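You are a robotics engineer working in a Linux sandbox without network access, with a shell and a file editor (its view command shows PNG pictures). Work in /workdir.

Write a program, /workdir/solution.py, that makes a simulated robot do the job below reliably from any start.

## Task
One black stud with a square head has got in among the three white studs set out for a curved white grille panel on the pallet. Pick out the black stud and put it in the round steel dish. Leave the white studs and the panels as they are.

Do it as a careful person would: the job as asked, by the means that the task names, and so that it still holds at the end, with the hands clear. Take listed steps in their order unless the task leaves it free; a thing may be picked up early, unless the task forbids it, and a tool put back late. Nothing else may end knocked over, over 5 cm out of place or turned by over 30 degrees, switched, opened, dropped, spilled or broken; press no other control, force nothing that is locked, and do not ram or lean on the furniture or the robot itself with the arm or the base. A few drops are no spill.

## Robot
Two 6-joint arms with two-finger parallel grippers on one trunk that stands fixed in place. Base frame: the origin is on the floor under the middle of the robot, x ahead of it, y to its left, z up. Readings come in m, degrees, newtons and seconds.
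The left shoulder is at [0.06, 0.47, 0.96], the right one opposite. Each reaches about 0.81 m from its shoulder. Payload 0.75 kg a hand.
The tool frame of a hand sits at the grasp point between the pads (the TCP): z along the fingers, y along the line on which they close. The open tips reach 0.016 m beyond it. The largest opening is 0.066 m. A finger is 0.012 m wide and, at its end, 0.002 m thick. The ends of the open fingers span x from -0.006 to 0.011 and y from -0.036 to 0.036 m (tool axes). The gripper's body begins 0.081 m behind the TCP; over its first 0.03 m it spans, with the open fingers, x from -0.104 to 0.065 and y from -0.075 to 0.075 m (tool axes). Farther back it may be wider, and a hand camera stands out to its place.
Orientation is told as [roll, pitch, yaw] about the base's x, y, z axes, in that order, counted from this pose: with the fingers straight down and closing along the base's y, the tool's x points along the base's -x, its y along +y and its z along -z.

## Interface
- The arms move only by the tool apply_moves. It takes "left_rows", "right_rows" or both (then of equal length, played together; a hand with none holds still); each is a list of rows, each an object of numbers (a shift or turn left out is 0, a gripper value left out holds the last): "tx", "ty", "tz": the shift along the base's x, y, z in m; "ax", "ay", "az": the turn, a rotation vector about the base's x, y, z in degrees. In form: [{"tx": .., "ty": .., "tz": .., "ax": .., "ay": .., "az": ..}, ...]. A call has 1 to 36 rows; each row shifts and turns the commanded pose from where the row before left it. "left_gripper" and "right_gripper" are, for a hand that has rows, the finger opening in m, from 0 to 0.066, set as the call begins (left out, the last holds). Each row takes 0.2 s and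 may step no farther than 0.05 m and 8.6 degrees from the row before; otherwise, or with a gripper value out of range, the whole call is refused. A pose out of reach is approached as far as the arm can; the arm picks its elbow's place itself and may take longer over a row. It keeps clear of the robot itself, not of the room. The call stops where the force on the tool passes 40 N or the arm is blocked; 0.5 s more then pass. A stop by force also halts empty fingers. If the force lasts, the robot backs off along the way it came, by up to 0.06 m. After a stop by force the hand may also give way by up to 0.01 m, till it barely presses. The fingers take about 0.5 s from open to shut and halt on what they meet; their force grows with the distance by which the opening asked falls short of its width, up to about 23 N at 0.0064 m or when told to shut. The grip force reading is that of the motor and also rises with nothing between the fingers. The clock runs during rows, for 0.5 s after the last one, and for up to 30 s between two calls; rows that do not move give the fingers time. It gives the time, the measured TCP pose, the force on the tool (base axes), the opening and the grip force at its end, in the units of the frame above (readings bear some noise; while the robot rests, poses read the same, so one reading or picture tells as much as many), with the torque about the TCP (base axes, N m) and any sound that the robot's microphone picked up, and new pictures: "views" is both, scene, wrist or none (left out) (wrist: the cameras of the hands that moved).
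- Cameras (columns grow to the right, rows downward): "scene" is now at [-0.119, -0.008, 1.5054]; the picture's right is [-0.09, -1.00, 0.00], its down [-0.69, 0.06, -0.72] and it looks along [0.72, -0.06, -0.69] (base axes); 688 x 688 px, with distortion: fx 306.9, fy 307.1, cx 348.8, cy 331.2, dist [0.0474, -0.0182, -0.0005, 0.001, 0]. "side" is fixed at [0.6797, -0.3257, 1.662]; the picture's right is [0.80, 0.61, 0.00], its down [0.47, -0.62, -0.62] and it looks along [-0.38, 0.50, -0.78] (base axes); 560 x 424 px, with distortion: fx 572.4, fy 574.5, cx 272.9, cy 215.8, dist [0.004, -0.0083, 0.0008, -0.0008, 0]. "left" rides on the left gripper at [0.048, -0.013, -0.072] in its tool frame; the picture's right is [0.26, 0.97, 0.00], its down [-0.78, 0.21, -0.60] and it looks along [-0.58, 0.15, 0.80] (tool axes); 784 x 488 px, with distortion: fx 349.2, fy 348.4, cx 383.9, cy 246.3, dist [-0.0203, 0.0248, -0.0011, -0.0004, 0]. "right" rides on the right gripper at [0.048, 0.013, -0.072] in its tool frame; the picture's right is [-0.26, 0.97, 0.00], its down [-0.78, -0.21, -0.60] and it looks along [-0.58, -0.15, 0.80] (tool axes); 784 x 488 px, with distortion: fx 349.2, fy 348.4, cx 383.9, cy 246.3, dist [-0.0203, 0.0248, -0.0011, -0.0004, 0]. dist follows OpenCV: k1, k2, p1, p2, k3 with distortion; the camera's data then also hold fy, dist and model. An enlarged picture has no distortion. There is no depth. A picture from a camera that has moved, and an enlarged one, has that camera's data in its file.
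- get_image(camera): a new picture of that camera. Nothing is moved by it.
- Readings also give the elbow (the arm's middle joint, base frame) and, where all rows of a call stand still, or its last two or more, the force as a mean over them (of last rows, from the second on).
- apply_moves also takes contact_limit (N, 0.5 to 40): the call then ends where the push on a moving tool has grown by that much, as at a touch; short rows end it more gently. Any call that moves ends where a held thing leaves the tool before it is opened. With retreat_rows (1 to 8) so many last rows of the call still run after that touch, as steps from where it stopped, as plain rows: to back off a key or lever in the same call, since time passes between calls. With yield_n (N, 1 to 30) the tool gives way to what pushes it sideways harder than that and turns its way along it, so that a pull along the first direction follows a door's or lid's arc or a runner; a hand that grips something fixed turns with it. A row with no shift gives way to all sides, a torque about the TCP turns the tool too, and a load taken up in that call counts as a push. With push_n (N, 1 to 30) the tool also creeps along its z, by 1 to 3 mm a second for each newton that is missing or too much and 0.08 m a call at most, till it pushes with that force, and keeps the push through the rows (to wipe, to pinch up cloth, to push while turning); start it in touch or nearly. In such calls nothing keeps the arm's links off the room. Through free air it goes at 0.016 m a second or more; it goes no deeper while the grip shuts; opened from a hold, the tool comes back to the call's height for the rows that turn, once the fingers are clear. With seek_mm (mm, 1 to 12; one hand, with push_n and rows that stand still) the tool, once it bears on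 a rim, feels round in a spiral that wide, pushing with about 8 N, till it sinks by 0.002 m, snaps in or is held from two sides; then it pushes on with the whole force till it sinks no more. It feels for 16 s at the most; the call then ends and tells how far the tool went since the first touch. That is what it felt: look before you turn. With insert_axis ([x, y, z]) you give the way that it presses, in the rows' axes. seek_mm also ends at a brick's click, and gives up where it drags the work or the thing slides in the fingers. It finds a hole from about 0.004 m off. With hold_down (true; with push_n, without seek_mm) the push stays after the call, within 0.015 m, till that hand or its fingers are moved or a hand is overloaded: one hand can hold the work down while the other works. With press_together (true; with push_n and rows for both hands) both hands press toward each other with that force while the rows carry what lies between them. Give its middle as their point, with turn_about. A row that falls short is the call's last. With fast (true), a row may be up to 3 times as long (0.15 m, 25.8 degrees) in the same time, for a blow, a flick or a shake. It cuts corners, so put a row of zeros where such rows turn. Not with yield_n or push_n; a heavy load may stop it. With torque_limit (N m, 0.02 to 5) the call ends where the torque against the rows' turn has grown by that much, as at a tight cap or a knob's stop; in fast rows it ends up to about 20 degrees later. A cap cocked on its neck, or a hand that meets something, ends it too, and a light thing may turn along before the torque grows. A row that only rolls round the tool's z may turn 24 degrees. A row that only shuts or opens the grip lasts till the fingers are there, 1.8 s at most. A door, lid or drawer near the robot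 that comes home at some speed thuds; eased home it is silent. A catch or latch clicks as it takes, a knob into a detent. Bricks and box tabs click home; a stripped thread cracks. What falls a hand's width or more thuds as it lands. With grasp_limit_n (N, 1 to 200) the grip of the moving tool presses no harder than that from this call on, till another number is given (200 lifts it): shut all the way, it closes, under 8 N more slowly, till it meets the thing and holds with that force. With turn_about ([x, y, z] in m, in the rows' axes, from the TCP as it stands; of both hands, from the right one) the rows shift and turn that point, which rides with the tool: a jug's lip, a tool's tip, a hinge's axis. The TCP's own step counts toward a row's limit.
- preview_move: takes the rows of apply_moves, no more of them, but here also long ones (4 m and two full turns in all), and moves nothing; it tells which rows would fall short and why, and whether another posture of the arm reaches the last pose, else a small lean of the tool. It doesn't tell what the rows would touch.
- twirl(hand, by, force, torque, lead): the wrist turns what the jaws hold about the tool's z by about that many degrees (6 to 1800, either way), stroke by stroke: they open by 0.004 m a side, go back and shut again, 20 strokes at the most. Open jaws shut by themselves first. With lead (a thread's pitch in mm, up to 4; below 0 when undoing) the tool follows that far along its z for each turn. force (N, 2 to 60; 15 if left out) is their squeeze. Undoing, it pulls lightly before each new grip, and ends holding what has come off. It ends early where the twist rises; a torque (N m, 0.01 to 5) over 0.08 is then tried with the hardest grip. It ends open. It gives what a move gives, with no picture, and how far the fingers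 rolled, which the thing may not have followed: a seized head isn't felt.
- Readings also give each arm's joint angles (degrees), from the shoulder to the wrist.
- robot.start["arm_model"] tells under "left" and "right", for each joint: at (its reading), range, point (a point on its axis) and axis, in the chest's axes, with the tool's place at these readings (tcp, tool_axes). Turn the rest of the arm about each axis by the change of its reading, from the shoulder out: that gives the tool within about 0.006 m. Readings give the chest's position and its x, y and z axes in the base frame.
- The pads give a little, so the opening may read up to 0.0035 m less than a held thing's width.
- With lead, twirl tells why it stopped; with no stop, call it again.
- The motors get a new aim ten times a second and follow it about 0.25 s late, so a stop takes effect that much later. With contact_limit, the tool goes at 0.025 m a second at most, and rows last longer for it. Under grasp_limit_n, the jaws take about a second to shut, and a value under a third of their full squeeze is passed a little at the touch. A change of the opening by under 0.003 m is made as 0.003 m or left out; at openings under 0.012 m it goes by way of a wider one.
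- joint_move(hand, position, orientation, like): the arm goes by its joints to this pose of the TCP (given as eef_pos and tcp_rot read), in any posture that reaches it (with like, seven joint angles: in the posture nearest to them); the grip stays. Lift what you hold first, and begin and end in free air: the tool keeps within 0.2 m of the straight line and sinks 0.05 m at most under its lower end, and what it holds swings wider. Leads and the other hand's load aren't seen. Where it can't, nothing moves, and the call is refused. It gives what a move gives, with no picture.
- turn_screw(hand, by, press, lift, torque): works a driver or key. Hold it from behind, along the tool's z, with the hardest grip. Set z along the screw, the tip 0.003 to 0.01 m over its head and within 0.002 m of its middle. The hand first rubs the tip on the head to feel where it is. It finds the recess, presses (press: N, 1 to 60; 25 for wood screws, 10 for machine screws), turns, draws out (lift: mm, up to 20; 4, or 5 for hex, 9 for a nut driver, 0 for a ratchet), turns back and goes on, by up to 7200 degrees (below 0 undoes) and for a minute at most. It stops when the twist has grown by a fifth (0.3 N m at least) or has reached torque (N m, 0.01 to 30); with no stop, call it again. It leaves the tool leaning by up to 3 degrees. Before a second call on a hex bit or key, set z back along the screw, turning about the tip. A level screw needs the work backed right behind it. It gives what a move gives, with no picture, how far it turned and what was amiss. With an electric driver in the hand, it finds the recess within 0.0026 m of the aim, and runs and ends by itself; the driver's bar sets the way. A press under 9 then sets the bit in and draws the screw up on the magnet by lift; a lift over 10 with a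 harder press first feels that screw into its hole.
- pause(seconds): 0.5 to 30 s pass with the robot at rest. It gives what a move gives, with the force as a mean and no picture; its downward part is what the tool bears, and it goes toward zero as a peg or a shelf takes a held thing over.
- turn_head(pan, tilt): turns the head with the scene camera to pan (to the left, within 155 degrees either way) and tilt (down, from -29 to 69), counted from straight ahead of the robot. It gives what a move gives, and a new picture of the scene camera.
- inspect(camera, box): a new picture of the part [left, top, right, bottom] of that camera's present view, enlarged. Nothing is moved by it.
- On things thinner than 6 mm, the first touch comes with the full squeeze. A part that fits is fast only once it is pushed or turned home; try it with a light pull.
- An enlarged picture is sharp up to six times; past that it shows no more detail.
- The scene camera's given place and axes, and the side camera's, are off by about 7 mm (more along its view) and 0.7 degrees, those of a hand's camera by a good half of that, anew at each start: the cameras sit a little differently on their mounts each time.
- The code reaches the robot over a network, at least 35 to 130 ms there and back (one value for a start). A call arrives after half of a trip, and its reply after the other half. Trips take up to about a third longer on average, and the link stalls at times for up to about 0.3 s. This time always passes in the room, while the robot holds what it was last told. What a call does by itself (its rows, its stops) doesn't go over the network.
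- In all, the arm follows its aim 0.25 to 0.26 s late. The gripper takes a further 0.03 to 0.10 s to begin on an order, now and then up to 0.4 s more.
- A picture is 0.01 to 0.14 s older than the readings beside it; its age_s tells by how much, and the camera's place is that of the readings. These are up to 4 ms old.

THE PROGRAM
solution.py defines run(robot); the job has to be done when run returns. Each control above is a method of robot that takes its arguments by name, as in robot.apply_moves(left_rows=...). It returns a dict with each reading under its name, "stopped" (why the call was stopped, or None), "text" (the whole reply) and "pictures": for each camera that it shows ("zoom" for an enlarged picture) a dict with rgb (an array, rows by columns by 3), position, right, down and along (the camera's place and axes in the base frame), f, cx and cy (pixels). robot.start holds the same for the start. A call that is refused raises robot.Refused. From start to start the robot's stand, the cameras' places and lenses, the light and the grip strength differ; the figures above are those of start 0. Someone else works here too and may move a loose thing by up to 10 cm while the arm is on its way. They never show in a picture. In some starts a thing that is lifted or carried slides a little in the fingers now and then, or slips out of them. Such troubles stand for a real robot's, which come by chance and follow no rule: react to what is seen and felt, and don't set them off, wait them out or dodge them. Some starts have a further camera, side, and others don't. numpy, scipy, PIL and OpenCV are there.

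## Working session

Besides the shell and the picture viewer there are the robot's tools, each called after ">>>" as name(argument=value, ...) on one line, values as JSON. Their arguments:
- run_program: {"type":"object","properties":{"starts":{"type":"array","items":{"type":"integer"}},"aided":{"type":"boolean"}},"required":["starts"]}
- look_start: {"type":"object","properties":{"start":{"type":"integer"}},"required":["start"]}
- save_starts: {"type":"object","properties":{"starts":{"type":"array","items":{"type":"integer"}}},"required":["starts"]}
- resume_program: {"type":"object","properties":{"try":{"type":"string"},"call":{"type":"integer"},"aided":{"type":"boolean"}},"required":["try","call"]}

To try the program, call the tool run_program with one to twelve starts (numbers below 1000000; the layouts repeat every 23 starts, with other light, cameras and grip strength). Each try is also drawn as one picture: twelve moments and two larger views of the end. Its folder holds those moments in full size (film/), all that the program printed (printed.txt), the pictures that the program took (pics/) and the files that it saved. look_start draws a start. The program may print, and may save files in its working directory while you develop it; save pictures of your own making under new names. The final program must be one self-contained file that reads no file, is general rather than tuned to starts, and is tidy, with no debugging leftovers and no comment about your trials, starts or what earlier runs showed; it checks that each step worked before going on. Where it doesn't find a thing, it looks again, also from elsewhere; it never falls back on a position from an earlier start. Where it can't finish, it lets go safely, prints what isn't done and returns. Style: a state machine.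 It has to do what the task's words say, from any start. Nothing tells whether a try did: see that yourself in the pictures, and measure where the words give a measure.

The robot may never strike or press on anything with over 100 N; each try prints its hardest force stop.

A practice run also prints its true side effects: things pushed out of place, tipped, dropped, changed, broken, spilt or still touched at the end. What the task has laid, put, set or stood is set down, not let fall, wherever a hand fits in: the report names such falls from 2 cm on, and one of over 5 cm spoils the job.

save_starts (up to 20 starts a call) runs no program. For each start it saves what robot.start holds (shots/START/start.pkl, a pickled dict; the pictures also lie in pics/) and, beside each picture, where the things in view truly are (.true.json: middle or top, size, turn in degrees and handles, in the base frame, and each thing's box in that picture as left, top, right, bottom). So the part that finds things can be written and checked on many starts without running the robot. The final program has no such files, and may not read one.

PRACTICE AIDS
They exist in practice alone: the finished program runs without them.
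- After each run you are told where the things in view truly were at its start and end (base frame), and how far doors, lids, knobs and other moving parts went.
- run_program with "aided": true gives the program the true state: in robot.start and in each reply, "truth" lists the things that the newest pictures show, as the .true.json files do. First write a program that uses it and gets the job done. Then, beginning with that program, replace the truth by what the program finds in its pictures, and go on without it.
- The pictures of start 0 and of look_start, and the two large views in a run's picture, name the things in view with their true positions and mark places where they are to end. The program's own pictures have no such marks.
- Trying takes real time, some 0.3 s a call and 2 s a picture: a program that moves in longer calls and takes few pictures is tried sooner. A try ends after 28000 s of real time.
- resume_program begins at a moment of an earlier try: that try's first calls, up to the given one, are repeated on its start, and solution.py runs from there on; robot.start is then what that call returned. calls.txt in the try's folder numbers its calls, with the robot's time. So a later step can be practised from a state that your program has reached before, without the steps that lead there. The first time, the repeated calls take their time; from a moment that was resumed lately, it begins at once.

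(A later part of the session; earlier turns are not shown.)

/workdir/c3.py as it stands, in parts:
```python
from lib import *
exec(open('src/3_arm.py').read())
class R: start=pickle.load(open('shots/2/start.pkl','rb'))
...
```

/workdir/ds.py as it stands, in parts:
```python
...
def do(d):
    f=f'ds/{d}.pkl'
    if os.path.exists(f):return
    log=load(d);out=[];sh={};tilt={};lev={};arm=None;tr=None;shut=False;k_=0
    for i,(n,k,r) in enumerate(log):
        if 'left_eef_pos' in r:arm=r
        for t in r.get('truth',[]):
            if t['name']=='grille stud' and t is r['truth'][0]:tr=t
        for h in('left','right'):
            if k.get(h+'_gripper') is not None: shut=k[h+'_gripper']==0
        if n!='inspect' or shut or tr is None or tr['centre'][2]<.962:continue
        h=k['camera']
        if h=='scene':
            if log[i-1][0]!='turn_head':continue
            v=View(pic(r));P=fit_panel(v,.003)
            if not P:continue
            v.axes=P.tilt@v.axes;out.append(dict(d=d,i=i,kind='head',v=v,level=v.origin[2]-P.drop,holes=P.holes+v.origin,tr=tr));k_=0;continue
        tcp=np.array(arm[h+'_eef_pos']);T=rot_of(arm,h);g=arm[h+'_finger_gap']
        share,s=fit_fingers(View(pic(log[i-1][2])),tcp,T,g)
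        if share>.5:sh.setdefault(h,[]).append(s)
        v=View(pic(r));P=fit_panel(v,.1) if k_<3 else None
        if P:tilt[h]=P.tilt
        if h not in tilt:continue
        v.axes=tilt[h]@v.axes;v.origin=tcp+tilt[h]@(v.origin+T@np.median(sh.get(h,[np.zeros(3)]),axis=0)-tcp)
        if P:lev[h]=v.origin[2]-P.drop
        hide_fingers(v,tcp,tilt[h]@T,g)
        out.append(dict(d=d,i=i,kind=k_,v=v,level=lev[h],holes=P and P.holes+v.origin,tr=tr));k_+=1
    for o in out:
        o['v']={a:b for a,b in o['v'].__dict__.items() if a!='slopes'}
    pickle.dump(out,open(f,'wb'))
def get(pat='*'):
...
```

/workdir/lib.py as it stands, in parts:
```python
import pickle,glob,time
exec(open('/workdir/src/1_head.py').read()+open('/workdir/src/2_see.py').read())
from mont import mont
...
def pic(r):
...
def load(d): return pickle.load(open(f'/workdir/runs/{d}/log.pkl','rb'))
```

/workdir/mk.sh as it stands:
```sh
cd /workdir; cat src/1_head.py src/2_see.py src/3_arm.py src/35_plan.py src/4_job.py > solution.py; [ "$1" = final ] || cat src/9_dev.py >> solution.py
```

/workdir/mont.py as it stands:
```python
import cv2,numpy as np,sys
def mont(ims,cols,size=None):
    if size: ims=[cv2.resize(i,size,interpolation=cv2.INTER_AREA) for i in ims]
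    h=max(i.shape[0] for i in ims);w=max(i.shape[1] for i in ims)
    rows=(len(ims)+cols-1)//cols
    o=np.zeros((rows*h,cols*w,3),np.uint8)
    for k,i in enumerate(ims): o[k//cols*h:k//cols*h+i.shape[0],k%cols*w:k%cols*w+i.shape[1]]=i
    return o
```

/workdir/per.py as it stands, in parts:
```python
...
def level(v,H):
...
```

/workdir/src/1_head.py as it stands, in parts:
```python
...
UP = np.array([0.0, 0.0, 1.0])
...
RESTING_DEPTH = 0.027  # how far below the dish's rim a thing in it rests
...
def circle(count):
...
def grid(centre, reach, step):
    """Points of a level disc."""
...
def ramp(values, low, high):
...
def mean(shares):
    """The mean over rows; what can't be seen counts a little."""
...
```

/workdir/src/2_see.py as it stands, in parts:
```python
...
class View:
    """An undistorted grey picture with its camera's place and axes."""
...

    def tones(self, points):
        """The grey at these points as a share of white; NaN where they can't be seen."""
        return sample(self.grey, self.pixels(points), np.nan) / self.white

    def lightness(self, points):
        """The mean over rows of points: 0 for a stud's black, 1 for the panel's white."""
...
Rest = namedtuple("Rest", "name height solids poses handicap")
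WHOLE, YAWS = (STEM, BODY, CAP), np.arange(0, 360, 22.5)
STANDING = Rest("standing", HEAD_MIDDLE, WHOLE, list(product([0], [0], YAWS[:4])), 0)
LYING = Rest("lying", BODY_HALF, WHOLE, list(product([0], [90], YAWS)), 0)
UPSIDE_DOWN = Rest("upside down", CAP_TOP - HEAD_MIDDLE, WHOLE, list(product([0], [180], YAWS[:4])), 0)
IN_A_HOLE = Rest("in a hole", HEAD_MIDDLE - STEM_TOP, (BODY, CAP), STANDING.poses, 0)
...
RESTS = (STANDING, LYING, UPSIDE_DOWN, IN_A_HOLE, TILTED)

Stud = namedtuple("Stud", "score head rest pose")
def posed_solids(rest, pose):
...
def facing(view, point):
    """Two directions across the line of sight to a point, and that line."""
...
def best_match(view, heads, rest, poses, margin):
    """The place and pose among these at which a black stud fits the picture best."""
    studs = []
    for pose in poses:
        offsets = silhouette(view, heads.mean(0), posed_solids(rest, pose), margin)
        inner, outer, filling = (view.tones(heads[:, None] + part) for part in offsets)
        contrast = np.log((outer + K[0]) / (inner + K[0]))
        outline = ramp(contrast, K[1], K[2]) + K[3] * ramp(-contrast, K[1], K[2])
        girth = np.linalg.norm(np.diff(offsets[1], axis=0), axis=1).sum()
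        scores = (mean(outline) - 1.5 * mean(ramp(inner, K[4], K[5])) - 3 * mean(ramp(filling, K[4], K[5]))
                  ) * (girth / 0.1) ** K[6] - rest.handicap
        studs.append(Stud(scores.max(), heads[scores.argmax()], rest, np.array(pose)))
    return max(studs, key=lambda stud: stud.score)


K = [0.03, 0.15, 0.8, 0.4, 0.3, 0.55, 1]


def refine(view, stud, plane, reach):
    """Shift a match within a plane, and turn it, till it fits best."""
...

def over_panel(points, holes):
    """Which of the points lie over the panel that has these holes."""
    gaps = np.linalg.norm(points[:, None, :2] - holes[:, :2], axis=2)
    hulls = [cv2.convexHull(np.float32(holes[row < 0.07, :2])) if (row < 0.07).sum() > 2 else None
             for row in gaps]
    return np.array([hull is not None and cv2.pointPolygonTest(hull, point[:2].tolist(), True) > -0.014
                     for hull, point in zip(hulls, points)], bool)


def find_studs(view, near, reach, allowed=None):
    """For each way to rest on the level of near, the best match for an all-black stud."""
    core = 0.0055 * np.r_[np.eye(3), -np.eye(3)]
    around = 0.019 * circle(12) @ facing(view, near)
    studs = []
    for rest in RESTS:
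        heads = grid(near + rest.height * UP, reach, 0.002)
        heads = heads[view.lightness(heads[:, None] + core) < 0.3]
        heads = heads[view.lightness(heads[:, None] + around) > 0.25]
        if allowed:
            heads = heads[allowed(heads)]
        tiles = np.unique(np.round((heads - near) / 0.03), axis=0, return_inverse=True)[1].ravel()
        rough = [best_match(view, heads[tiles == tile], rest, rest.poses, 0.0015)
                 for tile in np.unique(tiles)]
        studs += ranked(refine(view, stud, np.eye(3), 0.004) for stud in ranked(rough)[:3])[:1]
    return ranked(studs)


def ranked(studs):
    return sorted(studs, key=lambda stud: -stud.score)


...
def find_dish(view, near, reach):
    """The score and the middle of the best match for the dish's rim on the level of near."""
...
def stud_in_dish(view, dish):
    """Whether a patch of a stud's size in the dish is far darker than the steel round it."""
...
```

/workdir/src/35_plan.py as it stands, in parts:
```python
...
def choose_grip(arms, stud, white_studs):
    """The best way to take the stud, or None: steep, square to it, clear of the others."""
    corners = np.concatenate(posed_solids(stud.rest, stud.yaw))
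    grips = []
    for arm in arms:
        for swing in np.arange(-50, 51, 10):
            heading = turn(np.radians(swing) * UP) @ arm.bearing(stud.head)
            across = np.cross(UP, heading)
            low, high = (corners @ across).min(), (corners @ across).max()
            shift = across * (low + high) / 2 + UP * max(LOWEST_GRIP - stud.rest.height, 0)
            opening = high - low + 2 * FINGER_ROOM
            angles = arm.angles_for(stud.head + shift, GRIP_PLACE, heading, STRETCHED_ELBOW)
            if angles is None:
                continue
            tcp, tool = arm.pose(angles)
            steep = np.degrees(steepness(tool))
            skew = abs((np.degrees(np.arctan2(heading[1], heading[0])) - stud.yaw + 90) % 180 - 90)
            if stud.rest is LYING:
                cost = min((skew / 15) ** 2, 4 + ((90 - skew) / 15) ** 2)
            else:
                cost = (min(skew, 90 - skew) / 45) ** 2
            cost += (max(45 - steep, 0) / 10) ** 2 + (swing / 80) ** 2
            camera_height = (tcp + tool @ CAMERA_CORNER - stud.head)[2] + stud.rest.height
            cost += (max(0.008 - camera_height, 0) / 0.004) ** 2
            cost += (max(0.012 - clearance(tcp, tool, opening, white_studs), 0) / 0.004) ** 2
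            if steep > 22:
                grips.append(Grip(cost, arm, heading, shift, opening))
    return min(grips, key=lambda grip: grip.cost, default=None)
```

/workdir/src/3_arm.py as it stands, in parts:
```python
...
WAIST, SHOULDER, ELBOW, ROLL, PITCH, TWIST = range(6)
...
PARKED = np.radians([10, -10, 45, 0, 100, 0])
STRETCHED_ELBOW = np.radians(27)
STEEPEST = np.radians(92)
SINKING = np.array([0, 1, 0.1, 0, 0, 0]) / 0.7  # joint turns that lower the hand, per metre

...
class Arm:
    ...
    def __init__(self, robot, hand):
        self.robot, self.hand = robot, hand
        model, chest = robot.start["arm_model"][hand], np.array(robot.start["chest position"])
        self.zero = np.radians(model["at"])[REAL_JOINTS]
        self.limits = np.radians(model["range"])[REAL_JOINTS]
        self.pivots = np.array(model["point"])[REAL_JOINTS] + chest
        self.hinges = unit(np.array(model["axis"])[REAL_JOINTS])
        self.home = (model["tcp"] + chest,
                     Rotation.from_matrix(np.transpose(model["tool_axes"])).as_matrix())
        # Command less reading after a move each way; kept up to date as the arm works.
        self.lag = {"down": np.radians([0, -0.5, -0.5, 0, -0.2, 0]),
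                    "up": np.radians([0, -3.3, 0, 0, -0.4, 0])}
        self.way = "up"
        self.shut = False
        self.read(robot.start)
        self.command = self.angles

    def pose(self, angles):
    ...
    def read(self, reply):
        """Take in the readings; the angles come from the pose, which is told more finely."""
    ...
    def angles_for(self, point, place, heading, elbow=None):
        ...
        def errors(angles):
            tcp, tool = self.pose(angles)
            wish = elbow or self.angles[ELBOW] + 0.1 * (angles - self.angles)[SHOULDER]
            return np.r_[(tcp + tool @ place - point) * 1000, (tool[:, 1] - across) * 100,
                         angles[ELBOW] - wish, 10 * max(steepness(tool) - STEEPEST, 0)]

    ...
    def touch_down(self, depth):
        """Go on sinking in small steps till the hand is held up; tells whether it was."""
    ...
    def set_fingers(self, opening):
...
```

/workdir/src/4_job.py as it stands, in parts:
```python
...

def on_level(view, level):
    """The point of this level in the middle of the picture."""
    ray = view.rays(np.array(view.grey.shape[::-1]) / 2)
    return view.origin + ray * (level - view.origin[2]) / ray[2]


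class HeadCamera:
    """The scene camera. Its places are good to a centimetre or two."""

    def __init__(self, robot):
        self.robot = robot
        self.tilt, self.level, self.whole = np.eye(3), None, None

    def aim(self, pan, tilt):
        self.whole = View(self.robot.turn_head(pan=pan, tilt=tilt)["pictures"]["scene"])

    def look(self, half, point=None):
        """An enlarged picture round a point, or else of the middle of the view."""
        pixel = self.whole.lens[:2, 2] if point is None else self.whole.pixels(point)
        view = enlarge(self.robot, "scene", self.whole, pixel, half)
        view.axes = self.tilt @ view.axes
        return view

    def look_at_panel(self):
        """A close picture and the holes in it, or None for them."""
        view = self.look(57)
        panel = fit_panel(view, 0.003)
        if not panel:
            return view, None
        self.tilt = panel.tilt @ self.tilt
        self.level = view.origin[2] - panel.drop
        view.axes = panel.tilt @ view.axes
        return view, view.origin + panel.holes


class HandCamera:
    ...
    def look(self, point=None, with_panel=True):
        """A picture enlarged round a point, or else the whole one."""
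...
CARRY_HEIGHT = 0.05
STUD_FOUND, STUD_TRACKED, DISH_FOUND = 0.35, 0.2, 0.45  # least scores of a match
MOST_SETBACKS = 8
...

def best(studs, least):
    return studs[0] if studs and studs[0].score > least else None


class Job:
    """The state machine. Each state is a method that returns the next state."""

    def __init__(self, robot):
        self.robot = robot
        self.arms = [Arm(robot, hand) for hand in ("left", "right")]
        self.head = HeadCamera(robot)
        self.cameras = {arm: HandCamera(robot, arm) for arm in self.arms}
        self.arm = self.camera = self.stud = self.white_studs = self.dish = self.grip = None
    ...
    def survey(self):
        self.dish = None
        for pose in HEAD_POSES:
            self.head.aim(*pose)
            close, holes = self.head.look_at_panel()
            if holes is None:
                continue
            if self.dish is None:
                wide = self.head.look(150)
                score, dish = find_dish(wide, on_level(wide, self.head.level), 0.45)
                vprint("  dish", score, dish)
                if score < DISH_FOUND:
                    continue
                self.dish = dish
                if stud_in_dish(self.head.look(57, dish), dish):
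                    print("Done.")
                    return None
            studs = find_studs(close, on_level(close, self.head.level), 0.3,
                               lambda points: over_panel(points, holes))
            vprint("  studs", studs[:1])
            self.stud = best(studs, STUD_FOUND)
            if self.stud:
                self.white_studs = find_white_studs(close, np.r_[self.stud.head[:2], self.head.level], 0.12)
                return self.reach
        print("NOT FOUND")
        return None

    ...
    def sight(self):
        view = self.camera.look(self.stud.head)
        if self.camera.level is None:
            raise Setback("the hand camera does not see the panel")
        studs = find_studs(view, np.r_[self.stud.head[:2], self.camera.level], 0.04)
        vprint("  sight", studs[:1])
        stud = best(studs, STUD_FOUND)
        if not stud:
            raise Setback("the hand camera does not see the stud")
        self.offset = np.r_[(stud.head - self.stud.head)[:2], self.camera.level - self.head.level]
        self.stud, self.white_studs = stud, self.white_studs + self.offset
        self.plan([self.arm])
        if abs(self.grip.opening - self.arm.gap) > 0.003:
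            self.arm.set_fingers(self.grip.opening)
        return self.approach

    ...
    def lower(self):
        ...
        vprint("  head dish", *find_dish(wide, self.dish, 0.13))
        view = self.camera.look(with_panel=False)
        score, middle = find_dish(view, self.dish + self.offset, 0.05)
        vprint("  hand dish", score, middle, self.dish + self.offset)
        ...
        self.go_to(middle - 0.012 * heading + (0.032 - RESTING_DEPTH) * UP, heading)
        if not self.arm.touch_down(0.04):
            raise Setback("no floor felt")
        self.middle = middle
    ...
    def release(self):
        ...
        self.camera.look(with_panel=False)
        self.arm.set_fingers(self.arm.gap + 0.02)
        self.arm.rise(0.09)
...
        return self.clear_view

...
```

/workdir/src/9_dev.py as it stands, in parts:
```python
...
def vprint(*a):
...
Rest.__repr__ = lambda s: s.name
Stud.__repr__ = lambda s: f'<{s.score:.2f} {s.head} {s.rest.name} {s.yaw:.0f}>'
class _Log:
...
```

View /workdir/m1.png

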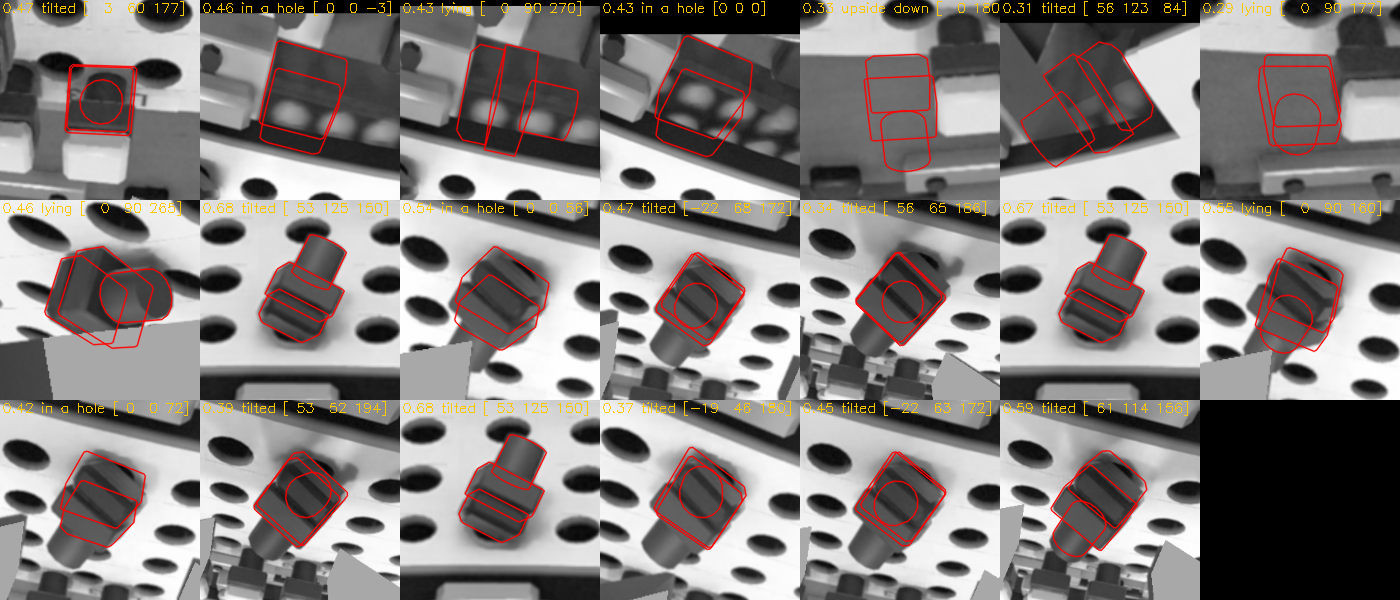

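```bash
cd /workdir && python - <<'E'
p='src/2_see.py';s=open(p).read()
s=s.replace('''        contrast = np.log((outer + K[0]) / (inner + K[0]))
        outline = ramp(contrast, K[1], K[2]) + K[3] * ramp(-contrast, K[1], K[2])
        girth = np.linalg.norm(np.diff(offsets[1], axis=0), axis=1).sum()
        scores = (mean(outline) - 1.5 * mean(ramp(inner, K[4], K[5])) - 3 * mean(ramp(filling, K[4], K[5]))
                  ) * (girth / 0.1) ** K[6] - rest.handicap
''','''        contrast = np.log((outer + 0.03) / (inner + 0.03))
        outline = mean(ramp(contrast, 0.15, 0.8) + 0.4 * ramp(-contrast, 0.15, 0.8))
        too_light = 1.5 * mean(ramp(inner, 0.3, 0.55)) + 3 * mean(ramp(filling, 0.3, 0.55))
        girth = np.linalg.norm(np.diff(offsets[1], axis=0), axis=1).sum()
        scores = (outline - too_light) * girth / 0.1 - rest.handicap
''').replace("K = [0.03, 0.15, 0.8, 0.4, 0.3, 0.55, 1]\n\n\n","")
s=s.replace('''        heads = heads[view.lightness(heads[:, None] + core) < 0.3]
        heads = heads[view.lightness(heads[:, None] + around) > 0.25]
''','''        heads = heads[view.lightness(heads[:, None] + core) < 0.3]
        heads = heads[mean(view.tones(heads[:, None] + around))
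                      > 1.5 * mean(view.tones(heads[:, None] + core))]
''')
s=s.replace('''def over_panel''','''def find_again(view, stud, level, reach):
    """The best match on this level for a stud that was seen from elsewhere."""
    heads = grid(np.r_[stud.head[:2], level + stud.rest.height], reach, 0.0015)
    poses = stud.pose + np.arange(-30, 31, 15)[:, None] * UP
    return refine(view, best_match(view, heads, stud.rest, poses, 0.0015), np.eye(3), 0.004)


def over_panel''')
open(p,'w').write(s)
p='src/35_plan.py';s=open(p).read()
s=s.replace("posed_solids(stud.rest, stud.yaw)","posed_solids(stud.rest, stud.pose)").replace("- stud.yaw + 90)","- stud.pose[2] + 90)").replace("if stud.rest is LYING:","if stud.rest in (LYING, TILTED):")
open(p,'w').write(s)
p='src/3_arm.py';s=open(p).read()
s=s.replace("STRETCHED_ELBOW = np.radians(27)","STRETCHED_ELBOW = np.radians(28)")
s=s.replace("SINKING = np.array([0, 1, 0.1, 0, 0, 0]) / 0.7  # joint turns that lower the hand, per metre","ELBOW_SHARE = 0.3  # how much of the shoulder's turn the elbow follows\nSINKING = np.array([0, 1, ELBOW_SHARE, 0, 0, 0]) / 0.8  # turns that lower the hand, per metre")
s=s.replace("+ 0.1 * (angles - self.angles)[SHOULDER]","+ ELBOW_SHARE * (angles - self.angles)[SHOULDER]")
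s=s.replace('"up": np.radians([0, -3.3, 0, 0, -0.4, 0])','"up": np.radians([0, -3.0, -0.3, 0, -0.4, 0])')
open(p,'w').write(s)
p='src/9_dev.py';s=open(p).read()
s=s.replace("{s.yaw:.0f}","{s.pose}")
open(p,'w').write(s)
E
cat > c6.py <<'E'
from ds import *
def ev(f):
    D=get(f);o_=[];st=None
    for o in D:
        v=o['v'];S=np.array(o['tr']['centre'])
        if o['kind']=='head':
            t=time.time();ss=find_studs(v,np.r_[.7,0,o['level']],.3,lambda p:over_panel(p,o['holes']));st=ss[0] if ss else None
            if st is None or st.score<.4: st=None;continue
            pal=find_studs(v,np.r_[.55,0,o['level']-.04],.2,lambda p:~over_panel(v.origin+(p-v.origin)*((o['level']-v.origin[2])/(p[:,2:]-v.origin[2])),o['holes'])) if o['i']<6 and f[:3]=='015' else None
            o_.append(f'H {st.score:.2f} {st.rest.name[:2]} {(st.pose[2]+45)%90-45:.0f} t{time.time()-t:.0f}'+(f' pal {pal[0].score:.2f}' if pal else ''))
        elif st is None: continue
        elif o['kind']==0:
            s=find_again(v,st,o['level'],.04)
            fl=max(find_again(v,st._replace(head=s.head+.05*c),o['level'],.022).score for c in circle(6))
            st=s;o_.append(f'| {s.score:.2f} ({fl:.2f}) {(st.pose[2]+45)%90-45:.0f}')
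        else:
            h=st.head
            st=refine(v,st._replace(head=np.r_[h[:2],o['level']+st.rest.height]),np.eye(3),.012) if o['kind']<3 else refine(v,st,facing(v,h),.012)
            o_.append(f'{st.score:.2f}/{np.linalg.norm(st.head-h)*1e3:.0f}')
    return f+' '+' '.join(o_)
for l in Pool(2).map(ev,[f[3:-4] for f in sorted(glob.glob('ds/*'))]):print(l)
E
OMP_NUM_THREADS=1 python c6.py
```

```text
009_start3 H 0.69 st 0 t6 | 0.71 (0.09) 0 -1.08/11
010_start0 H 0.67 st 0 t5 | 0.71 (-0.15) 3 0.67/3 0.63/1 0.58/1 0.61/1 0.67/0
010_start1 H 0.65 st 0 t4 | 0.73 (-0.00) 0 0.62/4 0.67/2 0.85/2 0.86/1
010_start10 H 0.67 st 0 t3 | 0.59 (-0.20) -6 0.62/1 0.66/1 0.09/6 0.72/7 0.76/1
010_start11 H 0.69 st 0 t4 | 0.70 (-0.38) 0 0.66/2 0.79/1 0.75/2
010_start12 H 0.68 st 0 t5 | 0.72 (-0.27) 5 0.60/2 0.59/2 0.83/1
010_start2 H 0.67 st -3 t3 | 0.63 (-0.33) -9 0.72/3 0.81/2 0.68/1
010_start4 H 0.65 st -3 t3 | 0.61 (-0.14) -6 0.58/4 0.68/1 0.86/1
010_start5 H 0.66 st -3 t4 | 0.61 (-0.05) 9 0.60/6 0.72/2 0.46/1 0.62/1
010_start6 H 0.66 st 0 t5 | 0.69 (-0.33) 3 0.64/1 0.61/3 0.58/1 0.60/0 0.60/1
010_start7 H 0.66 st 0 t4 | 0.69 (-0.18) 5 0.66/2 0.70/1 0.78/1 0.83/0 0.79/0
010_start8 H 0.65 st 0 t3 | 0.69 (-0.52) 0 0.74/3 0.83/3 0.82/1
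010_start9 H 0.66 st 0 t5 | 0.68 (-0.07) 0 0.71/2 0.65/2 0.78/1 0.73/0 0.79/0
014_start0 H 0.67 st 0 t3 | 0.61 (-0.42) 2 0.57/3 0.73/1 0.83/1
014_start3 H 0.70 st 0 t4 | 0.67 (-0.15) 0 0.66/3 0.61/1 0.82/1
014_start7 H 0.66 st 0 t2 | 0.73 (-0.07) 0 0.68/9 0.81/1 0.82/1
015_start10 H 0.66 st 0 t15 pal 0.49 | 0.67 (-0.08) -2 0.64/1 0.63/0 0.76/1
015_start13 H 0.67 st 0 t16 pal 0.49 | 0.74 (-0.18) -4 0.59/2 0.65/3 0.84/1 0.72/0
015_start14 H 0.67 st 0 t15 pal 0.52 | 0.56 (-0.37) 5 0.60/6 0.71/2 0.70/1
015_start15 H 0.66 st 0 t16 pal 0.49 | 0.56 (-0.04) 0 H 0.68 st -3 t5 | 0.67 (-0.01) -7 0.60/1 0.73/2 0.79/1
015_start16 H 0.71 st 0 t16 pal 0.51 | 0.66 (-0.20) -3 0.58/1 0.62/1 0.71/2 H 0.46 ti 18 t5 | 0.42 (0.34) 6 0.41/1 0.25/1 0.33/1 0.29/1 0.37/1 H 0.57 ti -26 t5 | 0.56 (0.32) -26 0.70/2 0.63/2 0.33/1 0.55/1 H 0.51 ti -20 t5 | 0.66 (0.22) -30 0.68/1 0.69/1 0.49/1
015_start17 H 0.67 st -3 t15 pal 0.48 | 0.62 (-0.25) 2 0.67/4 0.74/1 0.74/1
015_start18 H 0.65 st -3 t12 pal 0.50 | 0.61 (-0.15) 3 0.63/4 0.71/3 0.71/2
015_start19 H 0.69 st -3 t15 pal 0.51 | 0.59 (-0.05) 7 0.59/5 0.72/2 0.77/1 0.79/0
015_start20 H 0.67 st 0 t16 pal 0.50 | 0.70 (-0.45) 0 0.70/2 0.81/3 0.76/2
015_start21 H 0.68 st -3 t15 pal 0.52 | 0.75 (-0.24) -2 0.70/2 0.74/2 0.68/2
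015_start6 H 0.66 st -3 t16 pal 0.50 | 0.60 (-0.50) 3 0.60/2 0.76/0 0.88/1
015_start9 H 0.67 st -3 t15 pal 0.49 | 0.60 (-0.24) 0 0.64/2 0.70/1 0.75/1
```

```bash
cd /workdir && python - <<'E'
p='src/2_see.py';s=open(p).read()
s=s.replace('''TILTED = Rest("tilted", 0.0105, WHOLE, list(product([0, 45], [65, 120], YAWS)), 0.15)
RESTS = (STANDING, LYING, UPSIDE_DOWN, IN_A_HOLE, TILTED)
''','''TILTED = Rest("tilted", 0.0105, WHOLE, list(product(YAWS[:4], range(55, 160, 20), YAWS)), 0.15)
''')
a=s.index("def find_studs");b=s.index("def ranked")
s=s[:a]+'''def find_stud(view, near, reach, allowed=None):
    """The best match for an all-black stud that rests on the level of near, or None."""
    core = 0.0055 * np.r_[np.eye(3), -np.eye(3)]
    around = 0.019 * circle(12) @ facing(view, near)
    rough = []
    for rest in (STANDING, LYING, UPSIDE_DOWN, IN_A_HOLE):
        heads = grid(near + rest.height * UP, reach, 0.002)
        inner, outer = (mean(view.tones(heads[:, None] + part)) for part in (core, around))
        heads = heads[(inner < 0.3) & (outer > 1.5 * inner)]
        if allowed:
            heads = heads[allowed(heads)]
        tiles = np.unique(np.round((heads - near) / 0.03), axis=0, return_inverse=True)[1].ravel()
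        rough += ranked(best_match(view, heads[tiles == tile], rest, rest.poses, 0.0015)
                        for tile in np.unique(tiles))[:3]
    if not rough:
        return None
    best = ranked(refine(view, stud, np.eye(3), 0.004) for stud in rough)[0]
    heads = grid(view.onto_level(best.head, near[2] + TILTED.height), 0.009, 0.0015)
    rough = ranked(best_match(view, heads, TILTED, [pose], 0.0015) for pose in TILTED.poses)[:6]
    return ranked([best] + [refine(view, stud, np.eye(3), 0.003) for stud in rough])[0]


'''+s[b:]
s=s.replace('''    def tones(self''','''    def onto_level(self, points, level):
        """Where the lines of sight to these points meet a level."""
        rays = points - self.origin
        return self.origin + rays * (level - self.origin[2]) / rays[..., 2:]

    def middle(self, level):
        """The point of this level in the middle of the picture."""
        return self.onto_level(self.origin + self.rays(np.array(self.grey.shape[::-1]) / 2), level)

    def tones(self''')
open(p,'w').write(s)

p='src/4_job.py';s=open(p).read()
a=s.index("def on_level");b=s.index("class HeadCamera");s=s[:a]+s[b:]
a=s.index("def best(");b=s.index("class Job");s=s[:a]+s[b:]
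s=s.replace("STUD_FOUND, STUD_TRACKED, DISH_FOUND = 0.35, 0.2, 0.45","STUD_FOUND, STUD_TRACKED, DISH_FOUND = 0.42, 0.22, 0.43")
s=s.replace("on_level(wide, self.head.level)","wide.middle(self.head.level)")
s=s.replace('''            studs = find_studs(close, on_level(close, self.head.level), 0.3,
                               lambda points: over_panel(points, holes))
            vprint("  studs", studs[:1])
            self.stud = best(studs, STUD_FOUND)
            if self.stud:
''','''            self.stud = find_stud(close, close.middle(self.head.level), 0.3,
                                  lambda points: over_panel(points, holes))
            vprint("  studs", self.stud)
            if self.stud and self.stud.score > STUD_FOUND:
''')
s=s.replace('''        studs = find_studs(view, np.r_[self.stud.head[:2], self.camera.level], 0.04)
        vprint("  sight", studs[:1])
        stud = best(studs, STUD_FOUND)
        if not stud:
''','''        stud = find_again(view, self.stud, self.camera.level, 0.04)
        vprint("  sight", stud)
        if stud.score < STUD_FOUND:
''')
s=s.replace("touch_down(0.04)","touch_down(0.06)")
s=s.replace('''        stud_in_dish(self.camera.look(self.middle - RESTING_DEPTH * UP, with_panel=False), self.middle)
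''','').replace('''        self.camera.look(with_panel=False)
        self.arm.set_fingers(self.arm.gap''','''        self.arm.set_fingers(self.arm.gap''')
open(p,'w').write(s)
E
sh mk.sh; cat > c7.py <<'E'
from ds import *
for o in get('015_start1[56]'):
    if o['kind']=='head':
        t=time.time();s=find_stud(o['v'],np.r_[.7,0,o['level']],.3,lambda p:over_panel(p,o['holes']));print(o['d'],o['i'],s and (round(s.score,2),s.rest.name,s.pose),round(time.time()-t,1))
E
python c7.py
```

```text
015_start15 3 (np.float64(0.66), 'standing', array([0., 0., 0.])) 2.6
015_start15 16 (np.float64(0.68), 'standing', array([ 0.,  0., -3.])) 2.1
015_start16 3 (np.float64(0.71), 'standing', array([0., 0., 0.])) 3.2
015_start16 29 (np.float64(0.7), 'tilted', array([ 48. , 149. , 123.5])) 2.8
015_start16 57 (np.float64(0.71), 'tilted', array([ 48. , 149. , 123.5])) 2.8
015_start16 82 (np.float64(0.69), 'tilted', array([ 53. , 123. , 152.5])) 3.1
```

>>> run_program(starts=[16,19,20,21,22,23,24,25,26,27,28,29], aided=true)

```text
start 16: the program ran to its end; ended at 55 s after 49 calls; force stops 0; side effects: none; picture: runs/016_start16/film.png
truly, at the start (base frame, m): grille stud middle [0.663, 0.047, 0.974], turned -90.0 degrees; steel parts dish middle [0.48, 0.08, 0.941], turned -90.0 degrees; left-hand grille panel middle [0.608, 0.079, 0.953], turned -90.0 degrees; grille stud middle [0.704, 0.079, 0.974], turned -90.0 degrees
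truly, at the end (base frame, m): grille stud middle [0.478, 0.083, 0.943], turned -132.0 degrees; steel parts dish middle [0.48, 0.08, 0.941], turned -90.0 degrees
Done.

start 19: the program ran to its end; ended at 55 s after 49 calls; force stops 0; side effects: none; picture: runs/016_start19/film.png
truly, at the start (base frame, m): grille stud middle [0.663, -0.003, 0.974], turned -90.0 degrees; steel parts dish middle [0.48, 0.03, 0.941], turned -90.0 degrees; left-hand grille panel middle [0.608, 0.029, 0.953], turned -90.0 degrees
truly, at the end (base frame, m): grille stud middle [0.483, 0.028, 0.943], turned -71.0 degrees; steel parts dish middle [0.48, 0.03, 0.941], turned -90.0 degrees
Done.

start 20: the program ran to its end; ended at 55 s after 50 calls; force stops 0; side effects: none; picture: runs/016_start20/film.png
truly, at the start (base frame, m): grille stud middle [0.663, -0.003, 0.974], turned -90.0 degrees; steel parts dish middle [0.48, 0.03, 0.941], turned -90.0 degrees; left-hand grille panel middle [0.608, 0.029, 0.953], turned -90.0 degrees
truly, at the end (base frame, m): grille stud middle [0.485, 0.029, 0.943], turned -135.0 degrees; steel parts dish middle [0.48, 0.03, 0.941], turned -90.0 degrees
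Done.

start 21: the program ran to its end; ended at 143 s after 84 calls; force stops 0; side effects: white stud tipped; picture: runs/016_start21/film.png
truly, at the start (base frame, m): grille stud middle [0.663, -0.003, 0.974], turned -90.0 degrees; steel parts dish middle [0.48, 0.03, 0.941], turned -90.0 degrees; left-hand grille panel middle [0.608, 0.029, 0.953], turned -90.0 degrees
truly, at the end (base frame, m): grille stud middle [0.678, -0.01, 0.968], turned -82.0 degrees; steel parts dish middle [0.48, 0.03, 0.941], turned -90.0 degrees
align: the stud is no longer where it was
reach: the stud is out of reach
reach: the stud is out of reach
reach: the stud is out of reach
sight: the hand camera does not see the stud
sight: the hand camera does not see the stud
reach: the stud is out of reach
reach: the stud is out of reach
reach: the stud is out of reach

start 22: the program ran to its end; ended at 56 s after 51 calls; force stops 0; side effects: none; picture: runs/016_start22/film.png
truly, at the start (base frame, m): grille stud middle [0.663, -0.003, 0.974], turned -90.0 degrees; steel parts dish middle [0.48, 0.03, 0.941], turned -90.0 degrees; left-hand grille panel middle [0.608, 0.029, 0.953], turned -90.0 degrees
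truly, at the end (base frame, m): grille stud middle [0.49, 0.034, 0.943], turned -45.0 degrees; steel parts dish middle [0.48, 0.03, 0.941], turned -90.0 degrees
Done.

start 23: the program ran to its end; ended at 53 s after 48 calls; force stops 0; side effects: none; picture: runs/016_start23/film.png
truly, at the start (base frame, m): grille stud middle [0.613, -0.003, 0.974], turned -90.0 degrees; steel parts dish middle [0.43, 0.03, 0.941], turned -90.0 degrees; left-hand grille panel middle [0.558, 0.029, 0.953], turned -90.0 degrees; grille stud middle [0.651, -0.027, 0.974], turned -90.0 degrees; grille stud middle [0.653, 0.001, 0.974], turned -90.0 degrees; grille stud middle [0.654, 0.029, 0.974], turned -90.0 degrees
truly, at the end (base frame, m): grille stud middle [0.449, 0.035, 0.943], turned -136.0 degrees; steel parts dish middle [0.43, 0.03, 0.941], turned -90.0 degrees
Done.

start 24: the program ran to its end; ended at 52 s after 49 calls; force stops 0; side effects: none; picture: runs/016_start24/film.png
truly, at the start (base frame, m): grille stud middle [0.663, 0.047, 0.974], turned -90.0 degrees; steel parts dish middle [0.48, 0.08, 0.941], turned -90.0 degrees; left-hand grille panel middle [0.608, 0.079, 0.953], turned -90.0 degrees
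truly, at the end (base frame, m): grille stud middle [0.476, 0.086, 0.943], turned -146.0 degrees; steel parts dish middle [0.48, 0.08, 0.941], turned -90.0 degrees
Done.

start 25: the program ran to its end; ended at 54 s after 48 calls; force stops 0; side effects: none; picture: runs/016_start25/film.png
truly, at the start (base frame, m): grille stud middle [0.663, -0.003, 0.974], turned -90.0 degrees; steel parts dish middle [0.48, 0.03, 0.941], turned -90.0 degrees; left-hand grille panel middle [0.608, 0.029, 0.953], turned -90.0 degrees
truly, at the end (base frame, m): grille stud middle [0.481, 0.033, 0.943], turned -32.0 degrees; steel parts dish middle [0.48, 0.03, 0.941], turned -90.0 degrees
Done.

start 26: the program ran to its end; ended at 57 s after 49 calls; force stops 0; side effects: none; picture: runs/016_start26/film.png
truly, at the start (base frame, m): grille stud middle [0.613, -0.003, 0.974], turned -90.0 degrees; steel parts dish middle [0.43, 0.03, 0.941], turned -90.0 degrees; left-hand grille panel middle [0.558, 0.029, 0.953], turned -90.0 degrees; grille stud middle [0.651, -0.027, 0.974], turned -90.0 degrees; grille stud middle [0.653, 0.001, 0.974], turned -90.0 degrees; grille stud middle [0.654, 0.029, 0.974], turned -90.0 degrees
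truly, at the end (base frame, m): grille stud middle [0.435, 0.031, 0.943], turned -150.0 degrees; steel parts dish middle [0.43, 0.03, 0.941], turned -90.0 degrees
Done.

start 27: the program ran to its end; ended at 57 s after 49 calls; force stops 0; side effects: none; picture: runs/016_start27/film.png
truly, at the start (base frame, m): grille stud middle [0.663, 0.047, 0.974], turned -90.0 degrees; steel parts dish middle [0.48, 0.08, 0.941], turned -90.0 degrees; left-hand grille panel middle [0.608, 0.079, 0.953], turned -90.0 degrees
truly, at the end (base frame, m): grille stud middle [0.487, 0.087, 0.943], turned -136.0 degrees; steel parts dish middle [0.48, 0.08, 0.941], turned -90.0 degrees
Done.

start 28: the program ran to its end; ended at 74 s after 60 calls; force stops 0; side effects: none; picture: runs/016_start28/film.png
truly, at the start (base frame, m): grille stud middle [0.663, -0.003, 0.974], turned -90.0 degrees; steel parts dish middle [0.48, 0.03, 0.941], turned -90.0 degrees; left-hand grille panel middle [0.608, 0.029, 0.953], turned -90.0 degrees
truly, at the end (base frame, m): grille stud middle [0.492, 0.038, 0.943], turned -56.0 degrees; steel parts dish middle [0.48, 0.03, 0.941], turned -90.0 degrees
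sight: the hand camera does not see the stud
Done.

start 29: the program ran to its end; ended at 52 s after 51 calls; force stops 0; side effects: none; picture: runs/016_start29/film.png
truly, at the start (base frame, m): grille stud middle [0.613, -0.003, 0.974], turned -90.0 degrees; steel parts dish middle [0.43, 0.03, 0.941], turned -90.0 degrees; left-hand grille panel middle [0.558, 0.029, 0.953], turned -90.0 degrees; grille stud middle [0.654, 0.029, 0.974], turned -90.0 degrees; grille stud middle [0.651, -0.027, 0.974], turned -90.0 degrees; grille stud middle [0.653, 0.001, 0.974], turned -90.0 degrees
truly, at the end (base frame, m): grille stud middle [0.44, 0.04, 0.943], turned -42.0 degrees; steel parts dish middle [0.43, 0.03, 0.941], turned -90.0 degrees
Done.
```

```bash
cd /workdir && python st.py 016 | cut -c1-130; cut -c1-135 runs/016_start21/verbose.txt | sed -e "s/, ('steel.*//" | grep -v -E "STATE" | sed -n '9,34p'; grep -A3 "STATE sight" runs/016_start28/verbose.txt | cut -c1-120|head -4; python - <<'E'
from lib import *
ims=[]
for d in ('016_start21','016_start28'):
    log=load(d)
    idx=[i for i,(n,k,r) in enumerate(log) if n=='inspect' and (k['camera']!='scene' or log[i-1][0]=='turn_head')]
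    idx=idx[1:7] if d.endswith('21') else idx[:2]
    for i in idx:
        im=pic(log[i][2])['rgb'][...,::-1]
        if im.shape[0]==im.shape[1]: im=im[50:350,200:500]
        h,w=im.shape[:2];im=im[:,(w-h)//2:(w+h)//2]
        im=cv2.resize(im,(350,350),interpolation=cv2.INTER_AREA);im=(255*(im/255)**.7).astype(np.uint8);cv2.putText(im,f'{d} {i+1}',(3,14),0,.5,(0,255,255));ims.append(im)
cv2.imwrite('m1.png',mont(ims,4))
E
```

```text
016_start16 F 32 in0.81 l-26 al1[-1,0,-2] g0.018 sd0.54 hd0.35 sd0.48 in0.23
016_start19 F 32 in0.80 r28 al1[1,1,0] g0.0178 sd0.52 hd0.36 sd0.49 in0.25
016_start20 F 36 in0.86 l-28 al1[2,1,0] g0.0179 sd0.53 hd0.35 sd0.52 in0.18
016_start21 F 33 in0.84 r37 !align: the stud is no longer where it was in0.85 !reach: the stud is out of reach in0.83 !reach: the 
016_start22 F 33 in0.80 r38 al2[2,1,0] g0.0248 sd0.54 hd0.40 sd0.47 in0.23
016_start23 F 35 in0.85 l-31 al1[-1,1,-1] g0.0228 sd0.57 hd0.29 sd0.50 in0.28
016_start24 F 34 in0.75 l-25 al1[2,2,1] g0.0184 sd0.56 hd0.31 sd0.51 in0.21
016_start25 F 36 in0.86 r38 al1[0,2,0] g0.0251 sd0.51 hd0.38 sd0.46 in0.21
016_start26 F 34 in0.87 l-30 al1[0,-2,0] g0.0153 sd0.61 hd0.36 sd0.48 in0.22
016_start27 F 32 in0.79 l-35 al1[1,-1,1] g0.0248 sd0.56 hd0.33 sd0.54 in0.17
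016_start28 F 34 in0.77 !sight: the hand camera does not see the stud in0.78 r38 al1[1,1,1] g0.0246 sd0.52 hd0.39 sd0.46 in0.21
016_start29 F 35 in0.85 r21 al2[-3,0,-3] g0.0184 sd0.57 hd0.38 sd0.54 in0.15
    8 apply r t 17.0 [0.3712, -0.4148, 1.3751] [10.1, -10.5, 0.0, 44.7, 0.0, 99.9, 0.0] F 12 gap 0.0392 
    9 joint r t 18.1 [0.31, -0.4252, 1.4679] [10.4, -13.2, 0.0, 29.4, -0.4, 99.2, 0.1] F 4 gap 0.0392 
    10 joint r t 20.2 [0.6258, -0.0383, 1.0415] [37.4, 49.9, 0.0, 27.7, 0.0, 53.4, 0.0] F 7 gap 0.0392 
  look 1 [-6.4589  0.8838  4.0408] 22 [ 1.1626 -4.566   0.    ] 0.9522
  sight <0.64 [ 0.6718 -0.0084  0.9712] standing [0. 0. 4.]>
  plan right 4.8889 37.0309 0.039
    13 joint r t 23.0 [0.6387, -0.0298, 1.0143] [37.2, 53.3, 0.0, 27.2, 0.2, 48.6, -0.2] F 5 gap 0.0392 
  look 2 [-6.4133  1.0284  4.1346] 20 [ 1.1177 -4.3012  0.    ] 0.9506
  follow <0.61 [ 0.6732 -0.0061  0.9696] standing [ 0.  0. -4.]> [ 9.6543 -0.8005 53.9439]
    16 joint r t 24.9 [0.6559, -0.0191, 0.9958] [37.2, 56.3, 0.0, 28.0, -0.5, 39.6, 0.4] F 5 gap 0.0392 
  look 3 [-6.4589  1.173   4.0408] 14 [ 0.9803 -4.2845  0.    ] 0.949
  follow <0.76 [ 0.6733 -0.0047  0.968 ] standing [0. 0. 1.]> [ 9.8444  1.9549 27.3888]
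    19 joint r t 30.2 [0.6709, -0.012, 0.9778] [37.0, 53.5, 0.0, 48.1, 169.6, -3.6, -166.8] F 33 gap 0.0392 
      truth [('grille', [0.678, -0.01, 0.968], 42, -82.0)
  look 3 [-6.4589  1.173   4.0408] None [ 0.9803 -4.2845  0.    ] 0.949
  follow <-0.03 [0.6725 0.0004 0.9578] standing [ 0.  0. 11.]> [15.1681  8.8214  6.274 ]
SETBACK align: the stud is no longer where it was
    22 joint r t 32.0 [0.6642, -0.0153, 1.0867] [37.1, 46.3, 0.0, 46.2, 172.8, -4.3, -170.1] F 7 gap 0.0392 
    23 joint l t 32.9 [0.3704, 0.4152, 1.3744] [10.0, -10.7, 0.0, 45.0, 0.1, 99.9, 0.0] F 8 gap 0.066 
    24 joint r t 37.0 [0.3629, -0.4151, 1.3821] [10.3, -12.0, 0.0, 45.2, 0.0, 99.2, -0.1] F 21 gap 0.0392 
  dish 0.5565 [0.4923 0.0357 0.9387]
  in dish 0.8465099
  studs <0.64 [ 0.6939 -0.0046  0.9492] tilted [-5. 36.  8.]>
SETBACK reach: the stud is out of reach
    29 joint l t 47.5 [0.3716, 0.4152, 1.3739] [9.9, -10.5, 0.0, 44.8, 0.1, 99.9, 0.0] F 6 gap 0.066 
    30 joint r t 48.4 [0.3707, -0.4155, 1.3739] [9.8, -11.5, 0.0, 46.5, 0.3, 98.5, -0.1] F 10 gap 0.0392 
STATE sight
  look 1 [ 5.3053  1.226  -8.8271] 28 [ 4.873  -1.2537  0.    ] 0.9613
  sight <0.32 [ 0.6729 -0.0045  0.9803] standing [ 0.  0. -7.]>
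SETBACK sight: the hand camera does not see the stud
```

View /workdir/m1.png

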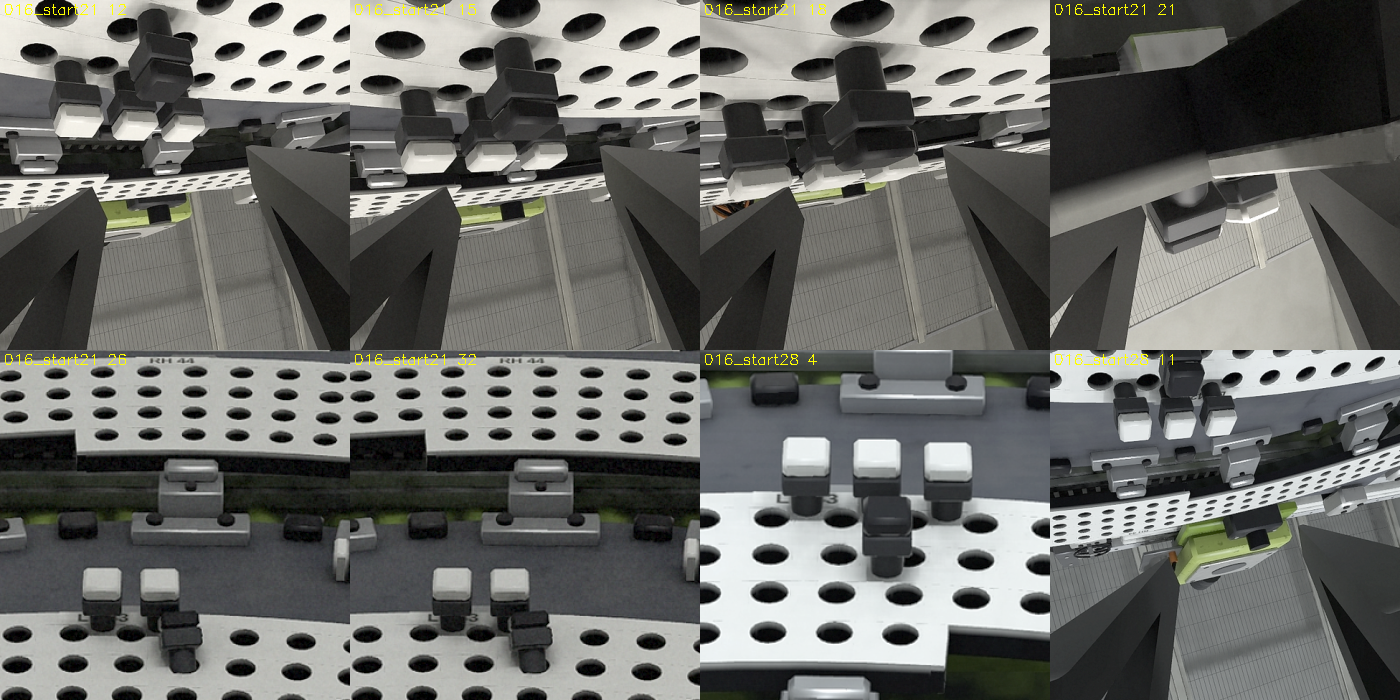

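```bash
cd /workdir && cat > c8.py <<'E'
from lib import *
log=load('016_start21');print(np.round(log[18][1]['like'],1),np.round(log[15][1]['like'],1))
# false scores of the hand camera's dish match
for d in sorted(glob.glob('runs/016*'))[:7]:
    log=load(d[5:]);G=[i for i,(n,k,r) in enumerate(log) if n=='get_image' and log[i-1][0]=='inspect' and log[i-1][1]['camera']=='scene']
    for i in G[:1]:
        v=View(pic(log[i][2]));D=np.r_[log[i-1][2]['truth'][1]['centre'][:2],.96]
        print(d[5:],round(find_dish(v,D,.05)[0],2),[float(round(find_dish(v,D+.085*c,.05)[0],2)) for c in circle(6)],end='  head ')
        v=View(pic(log[i-1][2]));sc,m=find_dish(v,D,.13);print(round(sc,2),[float(round(find_dish(v,m+.1*c,.075)[0],2)) for c in circle(4)])
E
python c8.py
```

```text
[  37.2   53.2    0.    49.1  175.1   -4.4 -175. ] [37.1 55.3  0.  29.1 -0.3 38.2  0.3]
016_start16 0.34 [0.35, 0.32, 0.15, 0.12, 0.25, 0.32]  head 0.54 [0.36, 0.33, 0.33, 0.31]
016_start19 0.38 [0.34, 0.26, 0.22, 0.13, 0.15, 0.28]  head 0.55 [0.36, 0.35, 0.33, 0.32]
016_start20 0.35 [0.34, 0.32, 0.11, 0.07, 0.2, 0.33]  head 0.57 [0.4, 0.35, 0.33, 0.35]
016_start22 0.43 [0.35, 0.29, 0.18, 0.12, 0.15, 0.27]  head 0.54 [0.33, 0.36, 0.34, 0.3]
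016_start23 0.29 [0.29, 0.29, 0.11, 0.12, 0.25, 0.29]  head 0.54 [0.35, 0.34, 0.26, 0.32]
016_start24 0.31 [0.26, 0.32, 0.18, 0.12, 0.27, 0.28]  head 0.56 [0.34, 0.33, 0.33, 0.33]
```

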